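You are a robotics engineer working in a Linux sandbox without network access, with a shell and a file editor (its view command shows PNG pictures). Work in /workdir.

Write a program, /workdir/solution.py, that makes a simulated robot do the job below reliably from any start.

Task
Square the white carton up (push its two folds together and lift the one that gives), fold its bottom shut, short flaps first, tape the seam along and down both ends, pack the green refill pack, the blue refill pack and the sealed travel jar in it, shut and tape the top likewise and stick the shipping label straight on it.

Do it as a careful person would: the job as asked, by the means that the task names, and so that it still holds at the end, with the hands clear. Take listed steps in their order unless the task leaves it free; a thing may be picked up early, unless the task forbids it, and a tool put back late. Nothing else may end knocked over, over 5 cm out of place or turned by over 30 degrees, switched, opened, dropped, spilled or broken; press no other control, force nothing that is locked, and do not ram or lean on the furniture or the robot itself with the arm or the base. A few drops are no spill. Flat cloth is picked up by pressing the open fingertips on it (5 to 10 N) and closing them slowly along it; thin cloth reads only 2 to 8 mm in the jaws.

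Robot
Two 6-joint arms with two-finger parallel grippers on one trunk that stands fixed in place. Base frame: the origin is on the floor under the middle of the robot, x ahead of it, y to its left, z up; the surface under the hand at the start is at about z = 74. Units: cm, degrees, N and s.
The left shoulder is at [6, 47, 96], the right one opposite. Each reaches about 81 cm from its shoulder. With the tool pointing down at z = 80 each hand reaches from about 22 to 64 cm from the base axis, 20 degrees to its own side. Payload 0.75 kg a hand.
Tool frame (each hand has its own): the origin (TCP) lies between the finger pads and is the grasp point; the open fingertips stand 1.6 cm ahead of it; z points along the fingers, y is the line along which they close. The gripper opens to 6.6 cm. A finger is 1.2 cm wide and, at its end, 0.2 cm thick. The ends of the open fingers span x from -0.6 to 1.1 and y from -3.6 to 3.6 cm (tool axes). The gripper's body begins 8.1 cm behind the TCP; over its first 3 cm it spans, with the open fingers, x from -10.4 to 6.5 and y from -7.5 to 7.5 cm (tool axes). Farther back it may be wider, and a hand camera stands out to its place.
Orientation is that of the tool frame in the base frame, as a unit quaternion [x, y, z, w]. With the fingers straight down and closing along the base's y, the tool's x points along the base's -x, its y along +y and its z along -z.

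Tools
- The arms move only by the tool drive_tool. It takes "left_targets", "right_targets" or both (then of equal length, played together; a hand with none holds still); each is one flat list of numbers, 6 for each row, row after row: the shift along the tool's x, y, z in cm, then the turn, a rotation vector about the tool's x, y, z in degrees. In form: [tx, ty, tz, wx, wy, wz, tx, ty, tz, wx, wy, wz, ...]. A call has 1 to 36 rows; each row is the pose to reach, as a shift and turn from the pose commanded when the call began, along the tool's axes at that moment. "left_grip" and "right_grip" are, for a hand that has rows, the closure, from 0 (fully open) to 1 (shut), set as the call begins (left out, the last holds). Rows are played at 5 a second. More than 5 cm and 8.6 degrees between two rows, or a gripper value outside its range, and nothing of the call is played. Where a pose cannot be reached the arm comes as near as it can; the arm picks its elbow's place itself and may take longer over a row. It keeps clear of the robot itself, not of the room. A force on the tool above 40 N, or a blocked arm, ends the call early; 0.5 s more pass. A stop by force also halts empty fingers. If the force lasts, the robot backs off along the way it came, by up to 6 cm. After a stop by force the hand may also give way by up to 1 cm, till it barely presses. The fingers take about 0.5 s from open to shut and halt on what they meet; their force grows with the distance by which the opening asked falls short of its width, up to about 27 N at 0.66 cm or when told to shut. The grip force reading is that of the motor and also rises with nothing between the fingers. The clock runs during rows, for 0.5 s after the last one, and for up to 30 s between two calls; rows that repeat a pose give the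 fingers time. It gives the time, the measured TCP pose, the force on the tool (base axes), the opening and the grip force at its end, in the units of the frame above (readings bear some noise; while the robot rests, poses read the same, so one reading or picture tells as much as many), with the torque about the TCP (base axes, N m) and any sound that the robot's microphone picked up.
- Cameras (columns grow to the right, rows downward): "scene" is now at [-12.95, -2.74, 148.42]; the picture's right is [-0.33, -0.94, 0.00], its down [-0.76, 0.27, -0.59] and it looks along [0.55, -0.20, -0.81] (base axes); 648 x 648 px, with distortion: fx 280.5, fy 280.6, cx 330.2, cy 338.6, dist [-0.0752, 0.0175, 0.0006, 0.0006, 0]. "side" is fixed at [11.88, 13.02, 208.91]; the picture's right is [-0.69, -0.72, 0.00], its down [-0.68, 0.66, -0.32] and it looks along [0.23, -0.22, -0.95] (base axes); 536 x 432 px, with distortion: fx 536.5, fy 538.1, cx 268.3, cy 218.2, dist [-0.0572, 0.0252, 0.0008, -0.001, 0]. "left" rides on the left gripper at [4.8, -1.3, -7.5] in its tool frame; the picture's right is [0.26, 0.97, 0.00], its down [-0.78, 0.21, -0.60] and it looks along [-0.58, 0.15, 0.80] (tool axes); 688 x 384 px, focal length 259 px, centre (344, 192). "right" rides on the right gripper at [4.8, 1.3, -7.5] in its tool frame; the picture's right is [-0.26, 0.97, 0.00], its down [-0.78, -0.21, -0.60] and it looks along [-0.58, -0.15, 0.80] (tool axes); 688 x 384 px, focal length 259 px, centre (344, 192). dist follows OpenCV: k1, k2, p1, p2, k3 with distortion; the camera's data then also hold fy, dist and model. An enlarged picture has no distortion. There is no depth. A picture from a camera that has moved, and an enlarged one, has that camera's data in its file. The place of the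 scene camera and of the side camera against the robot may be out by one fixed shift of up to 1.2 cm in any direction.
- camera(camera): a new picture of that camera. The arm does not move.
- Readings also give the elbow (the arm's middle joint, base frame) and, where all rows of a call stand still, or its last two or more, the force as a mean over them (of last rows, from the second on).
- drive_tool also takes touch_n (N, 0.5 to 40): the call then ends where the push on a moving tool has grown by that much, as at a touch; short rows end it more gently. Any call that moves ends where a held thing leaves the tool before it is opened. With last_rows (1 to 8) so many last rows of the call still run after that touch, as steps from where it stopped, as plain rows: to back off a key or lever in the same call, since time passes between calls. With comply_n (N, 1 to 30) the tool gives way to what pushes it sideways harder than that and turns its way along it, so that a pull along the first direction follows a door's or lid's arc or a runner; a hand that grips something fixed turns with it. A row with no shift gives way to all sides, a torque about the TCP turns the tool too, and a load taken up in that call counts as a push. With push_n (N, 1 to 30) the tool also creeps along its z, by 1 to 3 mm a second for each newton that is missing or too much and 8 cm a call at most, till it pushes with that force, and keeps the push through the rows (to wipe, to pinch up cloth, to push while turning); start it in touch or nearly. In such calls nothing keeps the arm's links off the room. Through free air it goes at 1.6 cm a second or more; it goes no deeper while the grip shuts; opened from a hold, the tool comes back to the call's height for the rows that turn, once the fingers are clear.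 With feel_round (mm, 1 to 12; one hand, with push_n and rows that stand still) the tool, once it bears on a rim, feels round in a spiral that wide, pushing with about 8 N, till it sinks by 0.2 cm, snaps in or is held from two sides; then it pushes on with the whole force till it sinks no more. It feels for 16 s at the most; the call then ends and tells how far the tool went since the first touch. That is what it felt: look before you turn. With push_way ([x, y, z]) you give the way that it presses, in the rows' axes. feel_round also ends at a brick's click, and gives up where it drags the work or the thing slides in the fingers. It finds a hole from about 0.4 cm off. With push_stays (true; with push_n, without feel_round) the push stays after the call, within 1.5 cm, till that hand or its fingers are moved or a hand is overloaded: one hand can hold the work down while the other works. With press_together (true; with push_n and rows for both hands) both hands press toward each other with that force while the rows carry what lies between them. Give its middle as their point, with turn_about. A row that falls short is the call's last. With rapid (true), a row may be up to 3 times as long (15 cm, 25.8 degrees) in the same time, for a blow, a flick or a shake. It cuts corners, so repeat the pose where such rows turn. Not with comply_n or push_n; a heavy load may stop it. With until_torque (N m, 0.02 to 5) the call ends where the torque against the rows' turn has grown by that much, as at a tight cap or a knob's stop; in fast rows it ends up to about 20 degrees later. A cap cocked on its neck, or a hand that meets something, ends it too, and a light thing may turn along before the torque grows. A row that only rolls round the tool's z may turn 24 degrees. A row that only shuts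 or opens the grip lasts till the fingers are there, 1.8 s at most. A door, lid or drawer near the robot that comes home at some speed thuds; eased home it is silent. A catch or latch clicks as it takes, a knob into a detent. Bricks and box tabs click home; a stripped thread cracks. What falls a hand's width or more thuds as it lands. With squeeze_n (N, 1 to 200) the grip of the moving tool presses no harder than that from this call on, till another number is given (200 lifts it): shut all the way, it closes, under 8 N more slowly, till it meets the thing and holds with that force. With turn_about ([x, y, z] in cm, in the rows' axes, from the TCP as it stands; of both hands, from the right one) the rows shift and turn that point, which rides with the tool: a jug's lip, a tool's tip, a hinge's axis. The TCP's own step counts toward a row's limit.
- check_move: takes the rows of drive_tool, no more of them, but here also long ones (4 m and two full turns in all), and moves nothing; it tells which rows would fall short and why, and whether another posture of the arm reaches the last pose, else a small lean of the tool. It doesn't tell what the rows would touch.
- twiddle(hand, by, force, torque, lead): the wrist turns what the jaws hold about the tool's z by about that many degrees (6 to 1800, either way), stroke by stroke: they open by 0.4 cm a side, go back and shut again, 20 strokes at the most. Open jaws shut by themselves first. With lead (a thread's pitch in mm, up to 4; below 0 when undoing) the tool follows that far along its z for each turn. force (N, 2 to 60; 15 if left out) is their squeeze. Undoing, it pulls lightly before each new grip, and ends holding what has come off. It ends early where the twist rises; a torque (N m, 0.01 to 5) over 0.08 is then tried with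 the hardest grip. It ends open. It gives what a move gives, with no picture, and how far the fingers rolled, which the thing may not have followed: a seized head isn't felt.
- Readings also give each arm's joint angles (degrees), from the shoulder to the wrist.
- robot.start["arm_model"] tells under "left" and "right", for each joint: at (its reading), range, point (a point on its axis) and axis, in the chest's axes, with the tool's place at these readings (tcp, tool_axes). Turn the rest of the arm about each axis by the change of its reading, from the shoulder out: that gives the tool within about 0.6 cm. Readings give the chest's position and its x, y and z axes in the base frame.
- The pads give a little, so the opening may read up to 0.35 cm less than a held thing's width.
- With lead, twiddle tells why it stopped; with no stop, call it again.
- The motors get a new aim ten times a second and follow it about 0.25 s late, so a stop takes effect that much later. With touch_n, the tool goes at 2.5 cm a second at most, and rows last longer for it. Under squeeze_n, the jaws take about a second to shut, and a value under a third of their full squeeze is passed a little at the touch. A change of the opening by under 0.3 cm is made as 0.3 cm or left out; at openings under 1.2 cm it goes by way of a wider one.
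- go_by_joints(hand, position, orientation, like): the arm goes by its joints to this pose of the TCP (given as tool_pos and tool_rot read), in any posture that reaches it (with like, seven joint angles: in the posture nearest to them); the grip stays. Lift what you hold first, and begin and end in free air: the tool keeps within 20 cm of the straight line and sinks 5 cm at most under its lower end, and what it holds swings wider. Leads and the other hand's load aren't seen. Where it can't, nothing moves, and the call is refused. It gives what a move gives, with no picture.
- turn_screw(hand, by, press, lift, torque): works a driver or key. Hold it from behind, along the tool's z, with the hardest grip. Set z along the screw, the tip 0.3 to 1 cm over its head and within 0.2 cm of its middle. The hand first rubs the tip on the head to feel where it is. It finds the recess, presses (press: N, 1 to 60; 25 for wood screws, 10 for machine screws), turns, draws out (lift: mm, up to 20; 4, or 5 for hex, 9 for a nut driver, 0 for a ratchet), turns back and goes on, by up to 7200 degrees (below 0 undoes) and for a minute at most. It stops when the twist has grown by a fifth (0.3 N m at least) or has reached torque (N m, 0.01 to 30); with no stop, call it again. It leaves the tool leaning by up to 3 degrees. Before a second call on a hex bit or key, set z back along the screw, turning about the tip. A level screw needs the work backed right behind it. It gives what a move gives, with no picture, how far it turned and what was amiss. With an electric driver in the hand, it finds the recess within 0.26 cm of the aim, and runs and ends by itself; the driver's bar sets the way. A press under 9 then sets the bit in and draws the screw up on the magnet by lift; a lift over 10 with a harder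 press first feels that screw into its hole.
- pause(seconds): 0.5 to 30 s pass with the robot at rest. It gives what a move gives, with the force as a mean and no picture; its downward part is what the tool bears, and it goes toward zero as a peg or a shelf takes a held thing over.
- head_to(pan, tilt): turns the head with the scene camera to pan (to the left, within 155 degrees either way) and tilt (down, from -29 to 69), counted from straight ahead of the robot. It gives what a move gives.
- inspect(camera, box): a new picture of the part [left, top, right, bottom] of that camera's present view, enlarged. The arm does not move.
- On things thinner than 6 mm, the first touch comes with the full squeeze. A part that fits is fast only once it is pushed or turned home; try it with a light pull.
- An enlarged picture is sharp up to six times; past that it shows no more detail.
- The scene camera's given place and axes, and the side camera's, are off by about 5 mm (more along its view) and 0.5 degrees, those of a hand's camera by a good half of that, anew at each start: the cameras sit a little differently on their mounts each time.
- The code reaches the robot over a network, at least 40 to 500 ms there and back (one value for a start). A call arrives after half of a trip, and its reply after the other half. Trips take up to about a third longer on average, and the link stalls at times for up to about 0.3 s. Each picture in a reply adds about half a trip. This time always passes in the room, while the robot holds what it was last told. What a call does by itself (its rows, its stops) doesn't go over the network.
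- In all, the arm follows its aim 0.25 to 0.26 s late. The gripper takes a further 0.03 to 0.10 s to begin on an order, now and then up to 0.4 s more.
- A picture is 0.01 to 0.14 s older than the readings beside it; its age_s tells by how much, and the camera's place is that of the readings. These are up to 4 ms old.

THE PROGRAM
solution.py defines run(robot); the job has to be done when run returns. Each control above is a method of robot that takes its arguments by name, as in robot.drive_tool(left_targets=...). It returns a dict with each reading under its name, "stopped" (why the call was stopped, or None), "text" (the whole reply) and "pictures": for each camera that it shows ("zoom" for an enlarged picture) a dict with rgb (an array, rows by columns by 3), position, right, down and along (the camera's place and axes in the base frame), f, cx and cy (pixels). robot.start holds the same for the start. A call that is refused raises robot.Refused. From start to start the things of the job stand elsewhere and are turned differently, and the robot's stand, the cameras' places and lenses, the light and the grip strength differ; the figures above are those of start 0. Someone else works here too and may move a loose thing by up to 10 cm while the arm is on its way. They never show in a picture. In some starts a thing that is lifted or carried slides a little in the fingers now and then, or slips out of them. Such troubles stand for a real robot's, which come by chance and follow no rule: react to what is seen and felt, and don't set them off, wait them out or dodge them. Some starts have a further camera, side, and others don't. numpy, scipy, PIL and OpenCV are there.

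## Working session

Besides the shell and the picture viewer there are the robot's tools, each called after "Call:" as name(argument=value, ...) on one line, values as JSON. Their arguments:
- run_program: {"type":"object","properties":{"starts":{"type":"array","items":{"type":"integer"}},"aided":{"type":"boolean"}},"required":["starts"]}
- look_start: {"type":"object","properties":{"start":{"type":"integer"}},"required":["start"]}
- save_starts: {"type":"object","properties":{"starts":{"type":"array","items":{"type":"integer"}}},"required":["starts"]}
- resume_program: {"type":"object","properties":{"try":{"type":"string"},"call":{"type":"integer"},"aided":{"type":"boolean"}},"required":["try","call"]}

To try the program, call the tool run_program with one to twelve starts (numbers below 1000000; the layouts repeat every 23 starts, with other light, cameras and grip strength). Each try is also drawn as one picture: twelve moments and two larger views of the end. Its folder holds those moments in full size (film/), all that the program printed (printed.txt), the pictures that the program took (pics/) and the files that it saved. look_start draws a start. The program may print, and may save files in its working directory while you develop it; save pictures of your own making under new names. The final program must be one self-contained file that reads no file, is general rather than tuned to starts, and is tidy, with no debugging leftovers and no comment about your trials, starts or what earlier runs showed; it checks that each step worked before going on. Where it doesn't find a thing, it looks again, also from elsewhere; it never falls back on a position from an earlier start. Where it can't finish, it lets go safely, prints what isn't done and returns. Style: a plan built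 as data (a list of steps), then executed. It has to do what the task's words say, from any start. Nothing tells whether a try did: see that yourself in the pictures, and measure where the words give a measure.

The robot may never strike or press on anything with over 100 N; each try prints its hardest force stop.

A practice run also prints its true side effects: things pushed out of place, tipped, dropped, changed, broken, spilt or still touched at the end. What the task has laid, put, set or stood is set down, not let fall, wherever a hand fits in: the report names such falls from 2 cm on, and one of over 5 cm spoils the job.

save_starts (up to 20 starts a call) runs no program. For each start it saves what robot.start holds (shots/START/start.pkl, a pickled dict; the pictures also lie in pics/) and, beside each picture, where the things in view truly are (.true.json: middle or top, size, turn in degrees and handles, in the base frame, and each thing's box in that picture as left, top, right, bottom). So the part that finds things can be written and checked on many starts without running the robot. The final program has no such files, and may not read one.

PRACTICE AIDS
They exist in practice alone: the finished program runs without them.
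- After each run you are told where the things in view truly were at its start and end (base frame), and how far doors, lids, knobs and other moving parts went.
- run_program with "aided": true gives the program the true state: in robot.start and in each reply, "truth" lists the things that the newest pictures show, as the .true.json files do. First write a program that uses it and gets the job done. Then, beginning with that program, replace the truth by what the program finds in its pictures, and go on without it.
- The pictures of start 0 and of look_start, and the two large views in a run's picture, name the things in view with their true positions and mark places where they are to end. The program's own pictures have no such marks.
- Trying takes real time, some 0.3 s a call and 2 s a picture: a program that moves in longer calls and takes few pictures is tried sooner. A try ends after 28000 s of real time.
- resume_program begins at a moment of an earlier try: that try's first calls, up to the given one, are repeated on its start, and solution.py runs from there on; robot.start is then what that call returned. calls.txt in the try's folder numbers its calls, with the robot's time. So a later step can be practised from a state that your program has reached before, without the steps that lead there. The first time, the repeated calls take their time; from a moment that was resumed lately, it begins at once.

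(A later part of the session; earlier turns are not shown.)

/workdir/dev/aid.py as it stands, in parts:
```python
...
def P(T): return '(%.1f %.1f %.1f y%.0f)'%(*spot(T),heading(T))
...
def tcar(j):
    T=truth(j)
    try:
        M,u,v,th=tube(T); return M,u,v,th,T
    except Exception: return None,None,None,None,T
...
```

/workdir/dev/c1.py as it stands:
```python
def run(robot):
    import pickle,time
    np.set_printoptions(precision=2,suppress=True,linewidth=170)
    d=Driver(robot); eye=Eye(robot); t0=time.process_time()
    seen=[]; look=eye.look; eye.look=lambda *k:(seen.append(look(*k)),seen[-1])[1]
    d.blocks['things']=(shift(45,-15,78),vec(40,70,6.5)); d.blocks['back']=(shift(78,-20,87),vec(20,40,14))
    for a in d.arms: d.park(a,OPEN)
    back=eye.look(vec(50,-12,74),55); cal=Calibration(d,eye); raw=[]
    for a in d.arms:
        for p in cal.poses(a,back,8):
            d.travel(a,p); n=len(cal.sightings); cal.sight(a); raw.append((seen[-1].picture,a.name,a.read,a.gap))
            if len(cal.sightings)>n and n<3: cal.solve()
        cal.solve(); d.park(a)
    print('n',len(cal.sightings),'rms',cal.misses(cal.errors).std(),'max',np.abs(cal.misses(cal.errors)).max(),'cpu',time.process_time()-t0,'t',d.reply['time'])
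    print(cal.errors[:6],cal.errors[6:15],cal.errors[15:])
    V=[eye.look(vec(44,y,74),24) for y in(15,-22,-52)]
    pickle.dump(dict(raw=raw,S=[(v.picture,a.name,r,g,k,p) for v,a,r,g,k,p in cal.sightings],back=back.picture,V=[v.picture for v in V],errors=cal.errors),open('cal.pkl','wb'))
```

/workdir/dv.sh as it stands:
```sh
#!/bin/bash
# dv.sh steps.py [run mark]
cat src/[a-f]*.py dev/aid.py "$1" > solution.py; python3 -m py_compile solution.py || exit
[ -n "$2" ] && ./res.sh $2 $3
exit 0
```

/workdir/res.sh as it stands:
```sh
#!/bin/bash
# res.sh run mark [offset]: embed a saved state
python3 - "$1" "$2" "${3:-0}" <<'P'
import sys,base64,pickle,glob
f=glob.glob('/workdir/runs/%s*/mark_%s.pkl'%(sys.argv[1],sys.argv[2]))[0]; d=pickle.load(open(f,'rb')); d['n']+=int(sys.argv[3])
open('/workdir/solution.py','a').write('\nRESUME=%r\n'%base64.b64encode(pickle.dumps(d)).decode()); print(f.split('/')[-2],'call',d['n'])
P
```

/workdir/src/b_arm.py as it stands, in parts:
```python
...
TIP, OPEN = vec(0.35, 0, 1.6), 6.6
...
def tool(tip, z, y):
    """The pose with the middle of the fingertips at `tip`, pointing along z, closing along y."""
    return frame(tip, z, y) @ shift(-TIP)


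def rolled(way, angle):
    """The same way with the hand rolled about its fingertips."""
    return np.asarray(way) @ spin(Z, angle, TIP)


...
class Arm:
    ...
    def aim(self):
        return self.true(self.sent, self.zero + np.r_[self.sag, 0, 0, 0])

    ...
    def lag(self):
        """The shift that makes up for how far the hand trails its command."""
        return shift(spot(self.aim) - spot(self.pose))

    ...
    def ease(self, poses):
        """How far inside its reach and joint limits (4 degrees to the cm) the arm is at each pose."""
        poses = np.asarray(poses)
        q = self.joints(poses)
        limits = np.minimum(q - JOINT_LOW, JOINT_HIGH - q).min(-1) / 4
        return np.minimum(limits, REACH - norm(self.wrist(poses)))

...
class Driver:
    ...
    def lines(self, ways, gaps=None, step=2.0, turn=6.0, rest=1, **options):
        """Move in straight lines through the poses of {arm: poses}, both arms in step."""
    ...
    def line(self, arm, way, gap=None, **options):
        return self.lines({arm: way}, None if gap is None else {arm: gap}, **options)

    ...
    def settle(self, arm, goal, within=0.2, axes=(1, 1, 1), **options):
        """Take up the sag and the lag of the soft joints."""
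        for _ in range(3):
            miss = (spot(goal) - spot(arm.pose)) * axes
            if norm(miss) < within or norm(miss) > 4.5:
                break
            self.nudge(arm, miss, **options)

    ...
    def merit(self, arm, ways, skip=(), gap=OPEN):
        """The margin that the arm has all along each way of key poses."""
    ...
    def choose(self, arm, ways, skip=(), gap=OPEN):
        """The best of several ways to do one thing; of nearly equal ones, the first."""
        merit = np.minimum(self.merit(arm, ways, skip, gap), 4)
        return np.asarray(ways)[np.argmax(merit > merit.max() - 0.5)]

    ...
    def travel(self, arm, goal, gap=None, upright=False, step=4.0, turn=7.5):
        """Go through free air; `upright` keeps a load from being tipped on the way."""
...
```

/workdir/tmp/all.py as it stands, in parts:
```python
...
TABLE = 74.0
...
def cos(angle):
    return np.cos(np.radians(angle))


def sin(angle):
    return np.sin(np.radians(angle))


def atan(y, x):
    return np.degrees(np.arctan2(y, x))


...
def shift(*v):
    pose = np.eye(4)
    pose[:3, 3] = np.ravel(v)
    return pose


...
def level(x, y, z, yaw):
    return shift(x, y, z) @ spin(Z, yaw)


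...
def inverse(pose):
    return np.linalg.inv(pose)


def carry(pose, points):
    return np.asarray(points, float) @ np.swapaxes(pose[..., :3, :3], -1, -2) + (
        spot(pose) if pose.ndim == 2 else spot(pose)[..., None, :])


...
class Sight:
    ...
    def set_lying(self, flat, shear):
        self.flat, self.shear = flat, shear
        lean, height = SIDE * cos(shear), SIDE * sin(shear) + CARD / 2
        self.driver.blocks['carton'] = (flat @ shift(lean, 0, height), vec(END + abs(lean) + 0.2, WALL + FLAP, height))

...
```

```bash
cd /workdir && for r in 021 022 023; do d=$(ls -d runs/$r*); echo "== $d"; grep -v TEXT $d/printed.txt | cut -c1-110 | tail -n +3 | head -16; done; sed -n '/^def run/,$p' runs/021*/solution.py | cut -c1-210 | head -30; sed -n '/^def run/,$p' runs/023*/solution.py | cut -c1-210 | head -24
```

```text
== runs/021_start16
D 1.101539824501529 1.4964918067425401
touch 2.0 [40.1, -10.3, 74.2] -79.0 0 Fr [4.9, 0.0, -0.1] err [ 0.02 -0.15  0.23]
 t=60.3 l [38.54  1.9  76.13] err [-0.    0.83  0.5 ] [0.3 1.  0.6] F [-6.6, 11.8, 8.9] T [-0.02, 0.28, -0.33]
 t=60.3 r [ 44.59 -37.18  76.93] err [ 0.02 -0.15  0.23] [-0.3  0.1 -0.2] F [4.9, 0.0, -0.1] T [0.02, 0.23, 0.
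D 24.5 0.0 2.0 [40.0, -10.0, 74.2] -79.0 0 Fr [5.4, -3.3, 0.1] err [ 0.16 -0.75  0.2 ]
D 24.0 1.5 2.0 [40.0, -10.1, 74.2] -79.0 0 Fr [7.2, 1.0, -8.0] err [-0.27 -0.03 -0.41]
D 23.5 3.0 2.0 [40.0, -10.1, 74.2] -79.0 0 Fr [6.0, 1.5, -7.3] err [-0.34 -0.1  -0.43]
D 22.5 6.0 2.0 [40.0, -10.1, 74.2] -79.0 0 Fr [-0.1, -0.7, -7.5] err [-0.69 -0.19 -0.65]
D 21.5 8.0 2.0 [40.0, -10.1, 74.2] -79.0 0 Fr [-0.6, 0.4, -7.6] err [-0.58 -0.16 -0.66]
D 20.0 10.0 2.0 [40.0, -10.1, 74.2] -79.0 0 Fr [-1.1, -0.5, -7.7] err [-0.49 -0.15 -0.71]
D 19.0 12.0 2.0 [40.0, -10.1, 74.2] -79.0 0 Fr [-0.7, -0.2, -7.6] err [-0.48 -0.16 -0.69]
table t=87.9 l [37.3   3.53 75.82] err [-0.09  0.21  0.  ] [ 0.4  0.4 -0.3] F [-1.4, 2.5, 0.2] T [-0.15, -0.19
table t=87.9 r [ 45.22 -38.12  76.53] err [-0.23  0.    0.  ] [-0.1  0.7 -0.1] F [-1.2, -0.2, -2.6] T [-0.03, 
A 0.3699075407413517 1.0264918067425413
touch 2.0 [39.9, -9.8, 74.2] -78.0 0 Fr [7.0, -2.6, -2.0] err [ 0.2  -0.87  0.18]
 t=89.8 l [37.93  2.16 75.82] err [0.22 0.5  0.5 ] [0.2 0.3 0.2] F [-9.9, 13.3, 7.9] T [-0.15, -0.38, 0.25] w 
== runs/022_start8
  File "<frozen runpy>", line 88, in _run_code
  File "solution.py", line 238, in run
    b.cam('scene'); ang('0')
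                    ~~~^^^^^
  File "solution.py", line 236, in ang
    b.cam('side'); t=b.tr['left wall']; c=b.tr['white carton']
                                          ~~~~^^^^^^^^^^^^^^^^
KeyError: 'white carton'
== runs/023_start8
45 34.8 2.0 [49.5, -14.4, 77.1] -84.0 15 Fr [1.2, -8.2, -4.4] Fl [-8.5, 11.5, 4.9] err [ 0.02 -2.44 -1.25]
50 36.6 2.0 [49.6, -14.2, 77.4] -84.0 16 Fr [2.4, -10.2, -4.1] Fl [-8.0, 10.6, 5.5] err [ 0.32 -2.91 -1.16]
50 36.6 2.0 [49.6, -14.2, 77.4] -84.0 16 Fr [2.4, -10.2, -4.1] Fl [-8.0, 10.6, 5.5] err [ 0.32 -2.91 -1.16]
55 38.4 2.1 [49.7, -14.0, 77.7] -84.0 18 Fr [8.8, -10.9, -2.8] Fl [-5.9, 10.7, 6.0] err [ 0.68 -3.33 -0.81]
55 38.4 2.1 [49.7, -14.0, 77.7] -84.0 18 Fr [8.8, -10.9, -2.8] Fl [-5.9, 10.7, 6.0] err [ 0.68 -3.33 -0.81]
60 40.2 10.1 [49.9, -14.0, 77.4] -84.0 16 Fr [9.8, -12.2, -1.2] Fl [-6.3, 11.8, 7.6] err [ 0.94 -3.76 -0.62]
60 40.2 10.2 [49.9, -14.0, 77.4] -84.0 16 Fr [9.8, -12.2, -1.2] Fl [-6.3, 11.8, 7.6] err [ 0.94 -3.76 -0.62]
p 40.2 11.2 [49.9, -14.0, 77.4] -84.0 16 Fr [9.8, -12.2, -1.2] Fl [-6.3, 11.8, 7.6] err [ 0.94 -3.76 -0.62]
p 40.2 11.7 [49.9, -14.0, 77.3] -84.0 16 Fr [9.8, -12.2, -1.2] Fl [-6.3, 11.8, 7.6] err [ 0.94 -3.76 -0.62]
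p 40.2 12.1 [49.9, -14.0, 77.3] -84.0 16 Fr [9.8, -12.2, -1.2] Fl [-6.3, 11.8, 7.6] err [ 0.94 -3.76 -0.62]
p 40.2 12.5 [49.9, -14.0, 77.3] -84.0 16 Fr [9.8, -12.2, -1.2] Fl [-6.3, 11.8, 7.6] err [ 0.94 -3.76 -0.62]
def run(robot):
    b=bot(robot); sync(b,'left'); sync(b,'right')
    def pose(h,tip,tilt,mode,u):
        v=np.cross(Z,u); s=1 if h=='left' else -1
        z=-Z*cs(tilt)+s*u*sn(tilt)
        R=frame(z,v*s) if mode=='v' else frame(z,np.cross(z,-v))
        return np.array(tip)-1.6*z,R
    def ang(tag):
        b.cam('side'); t=b.tr['left wall']; c=b.tr['white carton']
        print(tag,t['now'],c['centre'],c['yaw'],c['tilt'],'Fr',b.last['right_contact_force'],'err',b.pose('right')[0]-b.cmd['right'][0]); return t['now']
    for name,(tl,ml,gl,dl),(tr,mr,gr,dr) in VARS:
        C,u,v=flatframe(b)
        L=lambda p:pose('left',p,tl,ml,u); Rr=lambda p:pose('right',p,tr,mr,u)
        b.jgo(left=L(C-u*13+Z*12),right=Rr(C+u*28+Z*12),lg=gl,rg=gr)
        b.go(left=L(C-u*13+Z*2),right=Rr(C+u*28+Z*2),step=2)
        touch(b,'left',-Z,4); touch(b,'right',-Z,4); b.rep('table')
        zl=b.pose('left')[0][2]-L(V(0,0,0))[0][2]-74; zr=b.pose('right')[0][2]-Rr(V(0,0,0))[0][2]-74
        print(name,zl,zr)
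        b.go(left=L(C-u*11.3+Z*(zl+dl)),right=Rr(C+u*25.5+Z*(zr+dr)),step=0.5); ang('touch'); b.rep('')
        b.zoom('scene',C-u*11,5,name+'l'); b.zoom('scene',C+u*26,5,name+'r')
        a=0
        for d,z in ((24.5,0),(24,1.5),(23.5,3),(22.5,6),(21.5,8),(20,10),(19,12)):
            b.go(right=Rr(C+u*d+Z*(zr+dr+z)),step=0.7); a=ang('%s %.1f %.1f'%(name,d,z))
            if a>4 or b.last['stopped']: break
        b.zoom('scene',C+u*5,22,name)
        if a>4: break
        b.go(right=[Rr(C+u*25+Z*(zr+dr+0.5)),Rr(C+u*28+Z*1.5)],step=1); b.by(left=Z*10-u*2,right=Z*10); sync(b,'left'); sync(b,'right')
VARS=[('D',(50,'v',0,-0.5),(20,'v',0,-0.3)),('A',(25,'v',0,-0.5),(20,'v',0,-0.3))]
def run(robot):
    b=bot(robot)
    C=V(49.02,-15.38,74); u=unit([0.122,-0.9925,0]); v=np.cross(Z,u); zl=74.21; zr=73.52
    def hand(h,tip,tilt):
        s=1 if h=='left' else -1
        z=-Z*np.cos(np.radians(tilt))+s*u*np.sin(np.radians(tilt))
        R=frame(z,v*s); return np.array(tip)-1.6*z,R
    def arc(th): 
        p=C+u*(10.5+14.6*cs(th))+Z*14.2*sn(th); p[2]+=zr-74; return p
    Lp=C-u*11.0; Lp[2]=zl
    b.cmd={'left':hand('left',Lp,25),'right':hand('right',arc(40),36)}
    def ang(tag):
        b.cam('side'); t=b.tr['left wall']; c=b.tr.get('white carton',dict(centre=0,yaw=0,tilt=0))
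        print(tag,b.last['time'],t['now'],c['centre'],c['yaw'],c['tilt'],'Fr',b.last['right_contact_force'],'Fl',b.last['left_contact_force'],'err',b.pose('right')[0]-b.cmd['right'][0]); return t['now']
    b.cam('scene'); ang('0')
    b.zoom('scene',b.pose('right')[0]-u*1,6,'r'); b.cam('right','rc'); b.cam('left','lc')
    for th in (45,50,55,60):
        b.go(right=hand('right',arc(th),20+th*0.4),step=0.7); ang(th); a=ang(th)
        if a>2.5: break
    b.zoom('scene',b.pose('right')[0]-u*1,6,'r'); b.cam('right','rc'); b.cam('left','lc')
    for i in range(4):
        robot.pause(seconds=1); ang('p')
```

```bash
cd /workdir && for r in 024 025 026 027 028; do d=$(ls -d runs/$r*); echo "== $d"; grep -v TEXT $d/printed.txt | cut -c1-120 | head -14; done; sed -n '/^def run/,$p' runs/026*/solution.py | cut -c1-210 | head -30
```

```text
== runs/024_start18
MARK cleared 8
table t=33.9 l [30.04  5.22 76.01] err [0.16 0.01 0.04] [ 0.3 -0.   0.1] F [0.0, 2.4, 1.9] T [-0.01, 0.11, -0.13] w 6.56
table t=33.9 r [ 37.15 -31.54  78.04] err [0.59 1.12 0.  ] [ 1.3 -1.7  0.7] F [0.5, 0.8, -4.2] T [0.01, -0.23, -0.08] w 
touch 2.0 [32.3, -8.5, 74.2] -80.0 0 Fr [-6.6, -3.9, 3.4] Fl [-6.2, 13.1, 11.7] err [0.32 0.78 0.37]
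MARK touch 16
24.0 0.0 2.0 [32.3, -8.5, 74.2] -80.0 0 Fr [-5.7, -3.0, -0.5] Fl [-5.1, 11.2, 10.1] err [0.35 0.72 0.13]
23.5 3.0 2.0 [32.3, -8.5, 74.2] -80.0 0 Fr [-1.0, 0.0, -8.9] Fl [-3.3, 10.3, 9.5] err [ 0.06  0.55 -0.48]
23.0 6.0 2.0 [32.3, -8.5, 74.2] -80.0 0 Fr [-0.1, -0.2, -8.0] Fl [-4.0, 8.4, 8.5] err [-0.02  0.44 -0.51]
22.0 6.0 2.0 [32.3, -8.5, 74.2] -80.0 0 Fr [-3.1, -2.4, -5.0] Fl [-3.1, 7.9, 7.8] err [ 0.07  0.47 -0.2 ]
21.0 6.0 2.0 [32.3, -8.5, 74.2] -80.0 0 Fr [-5.3, -3.0, -2.5] Fl [-2.4, 7.2, 8.2] err [0.12 0.5  0.12]
20.0 6.0 2.0 [32.3, -8.5, 74.2] -80.0 0 Fr [-7.6, -5.1, 1.3] Fl [-2.7, 8.0, 8.7] err [0.22 0.55 0.35]
19.0 6.0 2.0 [32.3, -8.5, 74.2] -80.0 0 Fr [-7.2, -5.3, 0.3] Fl [-2.3, 8.1, 8.2] err [0.16 0.5  0.31]
18.0 6.0 2.0 [32.3, -8.5, 74.2] -80.0 0 Fr [-7.7, -5.0, 1.2] Fl [-3.2, 7.6, 7.4] err [0.19 0.52 0.4 ]
== runs/025_start16
press t=58.0 r [ 42.13 -20.05  77.13] err [0.22 0.14 1.44] [ 0.6 -0.4  0.8] F [-8.7, -7.5, 22.7] T [0.34, 0.61, 0.23] w 
dragged t=60.7 r [ 36.07 -14.17  77.08] err [ 1.85 -0.2   1.39] [ 1.2 -1.3 -1.9] F [9.7, 3.0, 13.4] T [0.16, 0.18, -0.01
drag 1.5900000000000034 [35. -5. 74.] -95 [34.6 -5.  74. ] -83.0
MARK dragged 12
table t=72.4 l [32.95  9.11 76.12] err [0.05 0.3  0.04] [0.5 0.2 0.4] F [-0.4, -0.2, 1.7] T [0.13, -0.19, 0.04] w 6.58 q
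table t=72.4 r [ 38.02 -29.35  76.88] err [0.39 0.32 0.  ] [ 0.8 -0.6  0.2] F [-1.4, 0.8, -0.3] T [-0.08, -0.33, -0.12] 
touch 2.0 [34.5, -4.4, 74.2] -82.0 0 Fr [-8.1, -9.7, 13.6] Fl [-5.6, 7.3, 4.4] err [ 0.5  -0.91  0.3 ]
MARK touch 20
24.0 0.0 2.0 [34.5, -4.3, 74.2] -82.0 0 Fr [-5.9, -10.2, 4.2] Fl [-6.9, 12.9, 12.3] err [ 0.61 -1.21 -0.01]
23.5 3.0 2.0 [34.5, -4.3, 74.8] -82.0 3 Fr [0.4, -7.5, -8.2] Fl [-5.6, 11.8, 13.8] err [ 0.41 -1.59 -0.89]
23.0 6.0 2.0 [34.5, -4.2, 75.7] -82.0 8 Fr [0.9, -8.7, -6.8] Fl [-6.4, 12.1, 13.8] err [ 0.56 -1.68 -0.92]
22.0 6.0 2.0 [34.6, -4.2, 75.8] -82.0 8 Fr [-0.5, -14.1, -2.7] Fl [-5.9, 12.1, 12.5] err [ 1.06 -2.53 -0.7 ]
21.0 6.0 2.0 [34.8, -4.1, 75.8] -81.0 9 Fr [-2.8, -19.9, 0.9] Fl [-6.6, 13.4, 14.4] err [ 1.57 -3.39 -0.45]
20.0 6.0 2.0 [35.0, -4.0, 75.9] -80.0 9 Fr [-5.9, -25.5, 4.8] Fl [-6.1, 14.4, 14.5] err [ 2.15 -4.17 -0.28]
== runs/026_start16
E 0.3743288910096254 0.6893567291376144
touch 2.0 [34.6, -4.0, 74.2] -83.0 0 Fr [6.1, -3.9, -7.5] err [-0.03 -0.43 -0.54]
E 24.0 0.0 2.0 [35.0, -3.8, 74.2] -83.0 0 Fr [4.6, -8.0, -5.8] err [ 0.25 -1.14 -0.56]
E 23.0 0.0 2.0 [35.3, -3.5, 74.2] -84.0 0 Fr [1.6, -11.2, -4.4] err [ 0.52 -1.87 -0.6 ]
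E 22.0 0.0 2.0 [35.6, -3.2, 74.2] -84.0 0 Fr [0.7, -15.5, -2.0] err [ 0.8  -2.57 -0.64]
E 22.0 3.0 2.0 [35.8, -3.1, 75.0] -84.0 4 Fr [4.7, -12.6, -6.8] err [ 1.04 -2.34 -0.81]
E 21.0 5.0 2.0 [35.8, -3.0, 75.6] -84.0 7 Fr [-0.5, -17.0, -6.0] err [ 1.12 -2.99 -0.88]
F 0.3843288910096305 0.7893567291376087
touch 2.0 [35.6, -2.7, 74.2] -84.0 0 Fr [1.7, -2.2, -4.8] err [-0.85 -0.41 -0.34]
F 24.0 0.0 2.0 [35.8, -2.6, 74.2] -84.0 0 Fr [-1.0, -7.5, -2.7] err [-0.56 -1.23 -0.38]
F 23.0 0.0 2.0 [36.2, -2.2, 74.2] -85.0 0 Fr [-0.3, -10.8, -1.3] err [-0.24 -1.9  -0.38]
F 22.0 0.0 2.0 [36.6, -1.9, 74.2] -85.0 0 Fr [-3.9, -15.0, 0.1] err [ 0.14 -2.61 -0.39]
F 22.0 3.0 2.0 [36.7, -1.9, 75.0] -85.0 4 Fr [2.5, -11.0, -7.0] err [ 0.24 -2.39 -0.69]
F 21.0 5.0 2.0 [36.8, -1.7, 75.5] -84.0 7 Fr [0.7, -15.6, -6.3] err [ 0.5  -3.02 -0.84]
== runs/027_start16
     babf=0 batf=0 baw=177 frbf=0 frtf=0 lebf=0 letf=0 lew=2 ribf=0 [([37.0, -1.4, 74.2], -86.0, 0)]
     babf=0 batf=0 baw=177 frbf=0 frtf=0 lebf=0 letf=0 lew=2 ribf=0 [([37.0, -1.7, 74.2], -86.0, 0)]
MARK vin 12
arc t=150.4 r [ 37.87 -21.13  84.1 ] err [-0.49 -0.28 -0.97] [-0.9  0.9  0.4] F [-1.1, -0.2, -7.3] T [0.09, -0.22, -0.1]
     babf=0 batf=0 baw=177 frbf=0 frtf=0 lebf=0 letf=0 lew=2 ribf=0 [([37.0, -1.7, 74.2], -86.0, 0)]
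arc t=154.2 r [ 37.56 -14.81  89.18] err [-0.36 -0.22 -0.07] [-0.4 -0.1  0.5] F [-8.1, -7.3, -0.9] T [0.17, -0.19, -0.11
     babf=0 batf=0 baw=177 frbf=0 frtf=0 lebf=0 letf=0 lew=2 ribf=0 [([37.0, -1.7, 74.2], -86.0, 0)]
arc t=157.1 r [ 37.16 -10.4   88.32] err [-0.44 -0.35 -0.11] [-0.6 -0.   0.5] F [-7.1, -8.7, 0.1] T [0.01, 0.13, 0.03] w
     babf=0 batf=0 baw=177 frbf=0 frtf=0 lebf=0 letf=0 lew=2 ribf=0 [([37.0, -1.7, 74.2], -86.0, 0)]
     babf=0 batf=0 baw=177 frbf=0 frtf=0 lebf=0 letf=0 lew=2 ribf=0 [([37.0, -1.7, 74.2], -86.0, 0)]
arc t=162.2 r [36.87 -5.95 88.24] err [-0.43 -0.24 -0.1 ] [-0.5 -0.3  0.5] F [-8.8, -9.9, -1.0] T [0.25, -0.12, -0.08] w
     babf=0 batf=0 baw=177 frbf=0 frtf=0 lebf=0 letf=0 lew=2 ribf=0 [([37.0, -1.7, 74.2], -86.0, 0)]
arc t=165.2 r [36.61 -1.37 85.96] err [-0.37 -0.3  -0.2 ] [-0.6 -0.2  0.6] F [-8.8, -12.0, -0.7] T [0.24, -0.11, -0.07] 
     babf=0 batf=0 baw=177 frbf=0 frtf=0 lebf=0 letf=0 lew=2 ribf=0 [([37.0, -1.7, 74.2], -86.0, 0)]
== runs/028_start16
off 0.3715450333640463 0.022417512614069365 0.6079867789391784
arc t=137.4 r [ 39.42 -25.07  85.32] err [ 0.44 -2.1  -0.46] [-1.4  1.3 -3.6] F [0.0, -10.4, -3.5] T [-0.09, -0.14, -0.1
     babf=0 batf=0 baw=143 frbf=0 lebf=0 letf=0 lew=36 ribf=0 ritf=0 riw=36 [([37.4, -0.9, 74.2], -86.0, 0)]
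arc t=141.2 r [ 39.4  -18.01  90.8 ] err [ 0.86 -1.3   0.62] [-0.4  0.2 -3. ] F [-6.5, -9.2, 6.0] T [-0.01, -0.06, -0.11
     babf=0 batf=0 baw=108 frbf=0 lebf=0 letf=0 lew=71 ribf=0 ritf=0 riw=71 [([37.6, -1.0, 74.2], -85.0, 0)]
arc t=143.9 r [ 39.24 -13.74  91.72] err [ 1.02 -1.56  0.66] [-0.6  0.1 -2.5] F [-11.5, -16.4, 9.2] T [0.04, -0.12, -0.0
     babf=0 batf=0 baw=91 frbf=0 lebf=0 letf=0 lew=88 ribf=0 ritf=0 riw=88 [([37.8, -1.0, 74.3], -85.0, 1)]
MARK a88 12
     babf=0 batf=0 baw=89 frbf=0 lebf=0 letf=0 lew=90 ribf=0 ritf=0 riw=90 [([38.1, -1.2, 74.3], -84.0, 1)]
     babf=0 batf=0 baw=86 frbf=0 lebf=0 letf=0 lew=93 ribf=0 ritf=0 riw=93 [([38.1, -1.2, 74.2], -84.0, 0)]
arc t=150.9 r [38.46 -8.7  90.82] err [ 0.49 -0.16  1.03] [ 0.4 -0.  -1.8] F [-3.7, -4.2, 8.4] T [0.08, 0.11, 0.01] w 0.
     babf=0 batf=0 baw=69 frbf=0 lebf=0 letf=0 lew=110 ribf=0 ritf=0 riw=110 [([37.6, -1.5, 74.2], -86.0, 0)]
arc t=153.7 r [37.63 -4.62 87.65] err [-0.03 -0.47 -0.09] [-1.1  1.  -1. ] F [-8.4, -7.8, 0.8] T [0.02, 0.25, 0.09] w 0.
     babf=0 batf=0 baw=102 frbf=0 lebf=0 letf=0 lew=78 ribf=0 ritf=0 riw=78 [([37.0, 10.7, 74.2], -88.0, 0)]
def run(robot):
    b=bot(robot)
    def pose(h,tip,tilt,mode,u):
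        v=np.cross(Z,u); s=1 if h=='left' else -1
        z=-Z*cs(tilt)+s*u*sn(tilt)
        R=frame(z,v*s) if mode=='v' else frame(z,np.cross(z,-v))
        return np.array(tip)-1.6*z,R
    def ang(tag):
        b.cam('side'); t=b.tr['left wall']; c=b.tr['white carton']
        print(tag,t['now'],c['centre'],c['yaw'],c['tilt'],'Fr',b.last['right_contact_force'],'err',b.pose('right')[0]-b.cmd['right'][0]); return t['now']
    for name,(tl,ml,gl,dl),(tr,mr,gr,dr),seq in VARS:
        C,u,v=flatframe(b)
        L=lambda p:pose('left',p,tl,ml,u); Rr=lambda p:pose('right',p,tr,mr,u)
        b.jgo(left=L(C-u*13+Z*8),right=Rr(C+u*28+Z*8),lg=gl,rg=gr)
        b.go(left=L(C-u*13+Z*2),right=Rr(C+u*28+Z*2),step=2)
        touch(b,'left',-Z,4); touch(b,'right',-Z,4)
        zl=b.pose('left')[0][2]-L(V(0,0,0))[0][2]-74; zr=b.pose('right')[0][2]-Rr(V(0,0,0))[0][2]-74
        print(name,zl,zr)
        b.go(left=L(C-u*11.3+Z*(zl+dl)),right=Rr(C+u*27+Z*(zr+dr)),step=0.5)
        b.go(right=Rr(C+u*25+Z*(zr+dr)),step=0.5); ang('touch')
        b.zoom('scene',C-u*11,4,name+'l'); b.zoom('scene',C+u*26,4,name+'r')
        a=0
        for d,z in seq:
            b.go(right=Rr(C+u*d+Z*(zr+dr+z)),step=0.7); a=ang('%s %.1f %.1f'%(name,d,z))
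            if a>4 or b.last['stopped']: break
        b.zoom('scene',C+u*5,22,name)
        if a>4: break
        b.go(right=[Rr(C+u*25+Z*(zr+dr+0.5)),Rr(C+u*28+Z*1.5)],step=1); b.by(left=Z*6-u*2,right=Z*6); sync(b,'left'); sync(b,'right')
S1=((24,0),(23,0),(22,0),(22,3),(21,5))
VARS=[('E',(40,'p',1,-0.3),(35,'p',1,0.9),S1),('F',(40,'p',1,-0.3),(35,'p',1,0.6),S1),('G',(40,'p',1,-0.3),(35,'v',1,-0.3),S1)]
```

```bash
cd /workdir && sed -n '/^def run/,$p' runs/028*/solution.py | cut -c1-200 | head -16; grep -l "def square" runs/0[3-8]*/solution.py | head -3; grep -h "def square" -A24 dev/x*.py dev/e*.py dev/c1.py | cut -c1-200 | head -30
```

```text
def run(robot):
    b=bot(robot); b.cam('scene')
    C,u,v=flatframe(b); zr=1.37; u0=rot(Z,-84)@X
    rh=lambda p,t=35:tip('right',p,t,'v',u0)
    b.cmd['right']=(b.pose('right')[0]-V(0.74,-3.19,-0.7),rh(C)[1])
    def look(n):
        b.zoom('scene',C+u*0+Z*6,24,n); b.cam('side'); b.angles()
    p=b.pose('right')[0]+1.6*b.pose('right')[1][:,2]; fold=C+u*(11+15*cs(17))+Z*(0.35+15*sn(17)); off=p-fold; print('off',off@u,off@v,off[2])
    off=off-v*(off@v)
    def arc(th,r=15,push=0): return C+u*(11+r*cs(th)-push)+Z*(r*sn(th)+0.35)+off
    for ths in ([25,32,40],[50,60,70],[80,88]):
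        b.go(right=[rh(arc(th,14.8,1.5)) for th in ths],step=0.7); b.rep('arc','right'); look('a%d'%ths[-1])
    b.mark('a88',C=C,u=u,v=v,off=off)
    b.go(right=rh(arc(90,13.5,1)),step=0.4); look('a90')
    b.by(left=-u*14+Z*2); look('leftoff')
    for ths in ([95,105],[115,125],[135]):
runs/078_start4/solution.py
runs/079_start4/solution.py
runs/080_start4/solution.py
```

```bash
cd /workdir && grep -v TEXT runs/026*/printed.txt | tail -8 | cut -c1-150; ls runs/026*/ runs/092*/film; grep -m3 "meet the robot" -B1 runs/092*/calls.txt | cut -c1-400; sed -n 200,206p runs/092*/calls.txt | cut -c1-260
```

```text
F 21.0 5.0 2.0 [36.8, -1.7, 75.5] -84.0 7 Fr [0.7, -15.6, -6.3] err [ 0.5  -3.02 -0.84]
G 0.3843288910096305 1.3693567291376212
touch 2.0 [36.8, -1.5, 74.2] -86.0 0 Fr [-5.2, -5.0, 3.8] err [-0.48 -0.67  0.35]
G 24.0 0.0 2.0 [37.0, -1.3, 74.2] -86.0 0 Fr [-6.8, -8.7, 5.8] err [-0.11 -1.42  0.38]
G 23.0 0.0 2.0 [37.1, -1.2, 74.2] -86.0 0 Fr [-6.5, -14.1, 7.1] err [ 0.42 -2.3   0.32]
G 22.0 0.0 2.0 [37.2, -1.0, 74.2] -87.0 0 Fr [-6.0, -18.3, 8.0] err [ 0.72 -3.08  0.28]
G 22.0 3.0 2.0 [37.3, -0.9, 74.8] -87.0 3 Fr [1.3, -12.8, -6.7] err [ 0.57 -2.81 -0.71]
G 21.0 5.0 17.0 [37.4, -0.9, 74.2] -86.0 0 Fr [-0.4, -15.2, -5.2] err [ 0.74 -3.19 -0.7 ]
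runs/026_start16/:
calls.txt
film
film.png
pics
printed.txt
solution.py
v01_El.json
v01_El.png
v02_Er.json
v02_Er.png
v03_E.json
v03_E.png
v04_Fl.json
v04_Fl.png
v05_Fr.json
v05_Fr.png
v06_F.json
v06_F.png
v07_Gl.json
v07_Gl.png
v08_Gr.json
v08_Gr.png
v09_G.json
v09_G.png

runs/092_start12/film:
00_231s.png
01_271s.png
02_289s.png
03_310s.png
04_329s.png
05_350s.png
06_377s.png
07_399s.png
08_435s.png
09_460s.png
10_481s.png
11_499s.png
200 376.0 s camera
201 376.5 s camera
202 376.9 s camera
203 377.4 s camera
204 379.3 s drive_tool
205 380.3 s drive_tool
206 381.5 s drive_tool
```

```bash
cd /workdir && cat > dev/s2.py <<'P'
def tflat(j):
    M,u,v,th,T=tcar(j); C=M-u*7.5*cos(th); return level(C[0]-0.3,C[1],TABLE,atan(u[1],u[0])),th,M[2]
def RP(mode,tilt,x,z,roll=0):
    return rolled(tool((x,0,z),(-sin(tilt),0,-cos(tilt)),X if mode=='X' else Y),roll)
def toggle(j):
    d,left,right=j.driver,j.left,j.right
    flat,_,_=tflat(j); j.flat=flat; home=flat
    stop,back=d.choose(left,flat@j.STOP,['carton'],0); rel=inverse(flat)@stop
    d.travel(left,back,0)
    for zl,mode,tilt,zr,roll in VARS:
        flat,th0,_=tflat(j); j.flat=flat; j.set_lying(flat,2)
        R=lambda x,z:flat@RP(mode,tilt,x,z,roll)
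        if d.merit(right,[[R(28,zr)]],['carton'],0)[0]<-3: print('skip',mode,tilt,roll,right.ease(R(28,zr))); continue
        d.travel(right,R(28.5,3),0)
        L=flat@shift(0.3,0,zl-0.1)@rel
        d.lines({left:[shift(0.8*Z)@flat@shift(-1.5,0,0)@rel],right:[R(28,zr+0.8)]},step=1,rest=2)
        d.lines({left:[left.lag@L],right:[right.lag@R(27.2,zr)]},step=0.5,rest=2)
        d.settle(right,R(27.2,zr),0.1,Z); d.settle(left,L,0.1,Z); lag=shift(0,0,right.aim[2,3]-R(27,zr)[2,3])
        f=lambda a:carry(inverse(flat)@a.pose,TIP)[[0,2]].round(2).tolist()
        d.lines({right:[lag@R(24,zr)],left:[flat@shift(1,0,0)@inverse(flat)@left.aim]},step=0.5); s='%s %s L%s R%s'%((zl,mode,tilt,zr,roll),P(flat),f(left),f(right))
        for x,z in((24,3),(24,5),(22.5,5),(21,5),(21,8)):
            d.line(right,R(x,z),step=0.6,rest=3); _,th,zz=tflat(j); s+=' | %.0fN %.0f z%.1f'%(right.force@flat[:3,0],th,zz-74.7)
            if th>5: break
        print(s)
        d.line(right,[R(24,3),R(25,1.6),R(28.5,1.6)],step=0.8)
        d.line(left,shift(1.0*Z)@flat@shift(-3,0,0)@rel)
VARS=[(0.15,'Y',22,0.5,0),(0.15,'Y',22,0.5,180),(0.15,'Y',35,0.35,0),(0.15,'Y',35,0.35,180),(0.15,'X',45,0.7,0),(0.15,'X',45,0.7,180),(0.15,'X',30,0.3,0),(0.15,'X',30,0.3,180),(0.15,'Y',10,0.3,0),(0.15,'Y',10,0.3,180)]
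STEPS=[(0,)]*3+[('toggle',)]
P
./dv.sh dev/s2.py 088 3
```

```text
088_start12 call 124
```

Call:
resume_program(try="runs/088_start12", call=124, aided=true)

```text
start 12: the program ran to its end; ended at 527 s after 175 calls; force stops 5, the hardest at 43 N; side effects: none; picture: runs/093_start12/film.png
truly, at the start (base frame, cm): white carton middle [40.0, -12.5, 74.2], turned -90.0 degrees; refill pack middle [26.2, 9.2, 76.0], turned 78.0 degrees; white carton inside top [34.5, -12.5, 81.8], turned -90.0 degrees; refill pack middle [37.0, 10.0, 76.0], turned -93.0 degrees; sealed travel jar middle [27.2, 27.3, 79.1], turned 106.0 degrees; shipping label middle [50.0, 14.0, 81.5], turned -90.0 degrees; white carton left bottom flap middle [30.5, -9.0, 74.8], turned to 0.0 degrees (shut 90.0, open 0.0); white carton left wall middle [40.0, -9.0, 74.8], turned to 2.0 degrees (shut 90.0, open 0.0); white carton front bottom flap middle [30.1, -12.5, 74.2], turned to 0.0 degrees (shut 90.0, open 0.0); white carton left top flap middle [49.5, -9.0, 74.8], turned to 0.0 degrees (shut 90.0, open 0.0); white carton front top flap middle [49.9, -12.5, 74.2], turned to 0.0 degrees (shut 90.0, open 0.0); white carton back bottom flap middle [30.1, -27.5, 75.1], turned to 0.0 degrees (shut 90.0, open 0.0); white carton back wall middle [40.0, -27.5, 75.1], turned to 178.0 degrees (shut 90.0, open 0.0); white carton back top flap middle [49.9, -27.5, 75.1], turned to 0.0 degrees (shut 90.0, open 0.0); label feeder middle [52.6, 14.0, 77.7], turned -90.0 degrees
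truly, at the end (base frame, cm): white carton middle [38.6, -12.2, 74.2], turned -88.0 degrees; refill pack middle [60.8, 37.8, 76.0], turned 0.0 degrees; white carton inside top [33.2, -12.5, 81.8], turned -88.0 degrees; refill pack middle [43.3, 37.7, 76.0], turned -179.0 degrees; sealed travel jar middle [27.2, 27.3, 79.1], turned 106.0 degrees; shipping label middle [50.0, 14.0, 81.5], turned -90.0 degrees; white carton right wall middle [39.4, -30.7, 74.4], turned to 2.0 degrees (shut 90.0, open 0.0); blue tape gun middle [42.0, -52.0, 76.9], turned 4.0 degrees; white carton back wall middle [39.2, -27.2, 75.1], turned to 178.0 degrees (shut 90.0, open 0.0); white carton right bottom flap middle [29.9, -31.1, 74.4], turned to -0.1 degrees (shut 90.0, open 0.0); white carton left wall middle [38.5, -8.7, 74.8], turned to 2.0 degrees (shut 90.0, open 0.0); white carton right top flap middle [48.9, -30.3, 74.4], turned to -0.0 degrees (shut 90.0, open 0.0); white carton back bottom flap middle [29.4, -27.6, 75.1], turned to 0.3 degrees (shut 90.0, open 0.0); white carton left top flap middle [48.0, -8.3, 74.8], turned to 0.1 degrees (shut 90.0, open 0.0); white carton left bottom flap middle [29.0, -9.1, 74.8], turned to 0.0 degrees (shut 90.0, open 0.0); white carton back top flap middle [49.1, -26.8, 75.1], turned to 0.3 degrees (shut 90.0, open 0.0)
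truly, parts that move: white carton left bottom flap turns from 90 (shut) to 0 (open) degrees: 0 at the start, 0 to 0 on the way, 0 at the end; white carton left wall turns from 90 (shut) to 0 (open) degrees: 2 at the start, 2 to 8 on the way, 2 at the end; white carton front bottom flap turns from 90 (shut) to 0 (open) degrees: 0 at the start, 0 to 0.1 on the way, 0.1 at the end; white carton left top flap turns from 90 (shut) to 0 (open) degrees: 0 at the start, 0 to 0.1 on the way, 0.1 at the end; white carton front top flap turns from 90 (shut) to 0 (open) degrees: 0 at the start, 0 to 0.1 on the way, 0 at the end; white carton back bottom flap turns from 90 (shut) to 0 (open) degrees: 0 at the start, 0 to 0.3 on the way, 0.3 at the end; white carton back wall turns from 90 (shut) to 0 (open) degrees: 178 at the start, 172 to 178 on the way, 178 at the end; white carton back top flap turns from 90 (shut) to 0 (open) degrees: 0 at the start, 0 to 0.3 on the way, 0.3 at the end
(0.15, 'Y', 22, 0.5, 0) (37.6 -7.8 74.0 y-90) L[-11.26, 0.03] R[26.39, 0.23] | 12N 8 z0.8
(0.15, 'Y', 22, 0.5, 180) (37.7 -8.4 74.0 y-89) L[-11.31, 0.07] R[26.33, 0.45] | 11N 4 z0.8 | 10N 5 z1.9
   [159 drive_tool] row 4 (right hand): F at 40 N (the readings are from after the stop);  []
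   [160 drive_tool] row 2 (right hand): F at 40 N (the readings are from after the stop);  []
   [161 drive_tool] row 2 (right hand): F at 40 N (the readings are from after the stop);  []
   [162 drive_tool] row 2 (right hand): F at 40 N (the readings are from after the stop);  []
(0.15, 'Y', 35, 0.35, 0) (37.7 -9.1 74.0 y-89) L[-11.75, 0.19] R[24.77, 2.01] | -1N 2 z-0.0 | 1N 2 z-0.0 | 0N 2 z-0.0 | 1N 2 z-0.0 | 0N 2 z-0.0
(0.15, 'Y', 35, 0.35, 180) (37.7 -9.1 74.0 y-89) L[-11.27, 0.22] R[26.27, 0.16] | 11N 5 z1.0 | 10N 5 z2.0
skip X 45 0 9.18562926190281
skip X 45 180 9.052777704723406
(0.15, 'X', 30, 0.3, 0) (38.0 -9.6 74.0 y-89) L[-11.19, 0.05] R[25.96, 0.08] | 9N 2 z1.1 | 7N 2 z2.0 | 14N 2 z2.0 | 19N 2 z2.1 | 14N 2 z3.5
   [233 drive_tool] row 2 (right hand): F at 43 N (the readings are from after the stop);  []
(0.15, 'X', 30, 0.3, 180) (38.2 -10.3 74.0 y-89) L[-11.02, 0.48] R[26.24, 0.85] | 9N 2 z0.7 | -0N 2 z-0.0 | 1N 2 z-0.0 | 1N 2 z-0.0 | 0N 2 z-0.0
(0.15, 'Y', 10, 0.3, 0) (38.2 -10.9 74.0 y-89) L[-11.3, 0.24] R[26.28, 0.11] | 12N 2 z1.0 | 10N 2 z2.0 | 18N 2 z2.2 | 26N 2 z2.3 | 21N 2 z3.5
(0.15, 'Y', 10, 0.3, 180) (38.5 -11.6 74.0 y-89) L[-11.45, 0.05] R[26.26, 0.22] | 12N 2 z1.0 | 10N 2 z2.0 | 14N 2 z2.1 | 20N 2 z2.3 | 15N 2 z3.5
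#4 toggle done: call 299 t=527 cpu 2 margin 1.4
```

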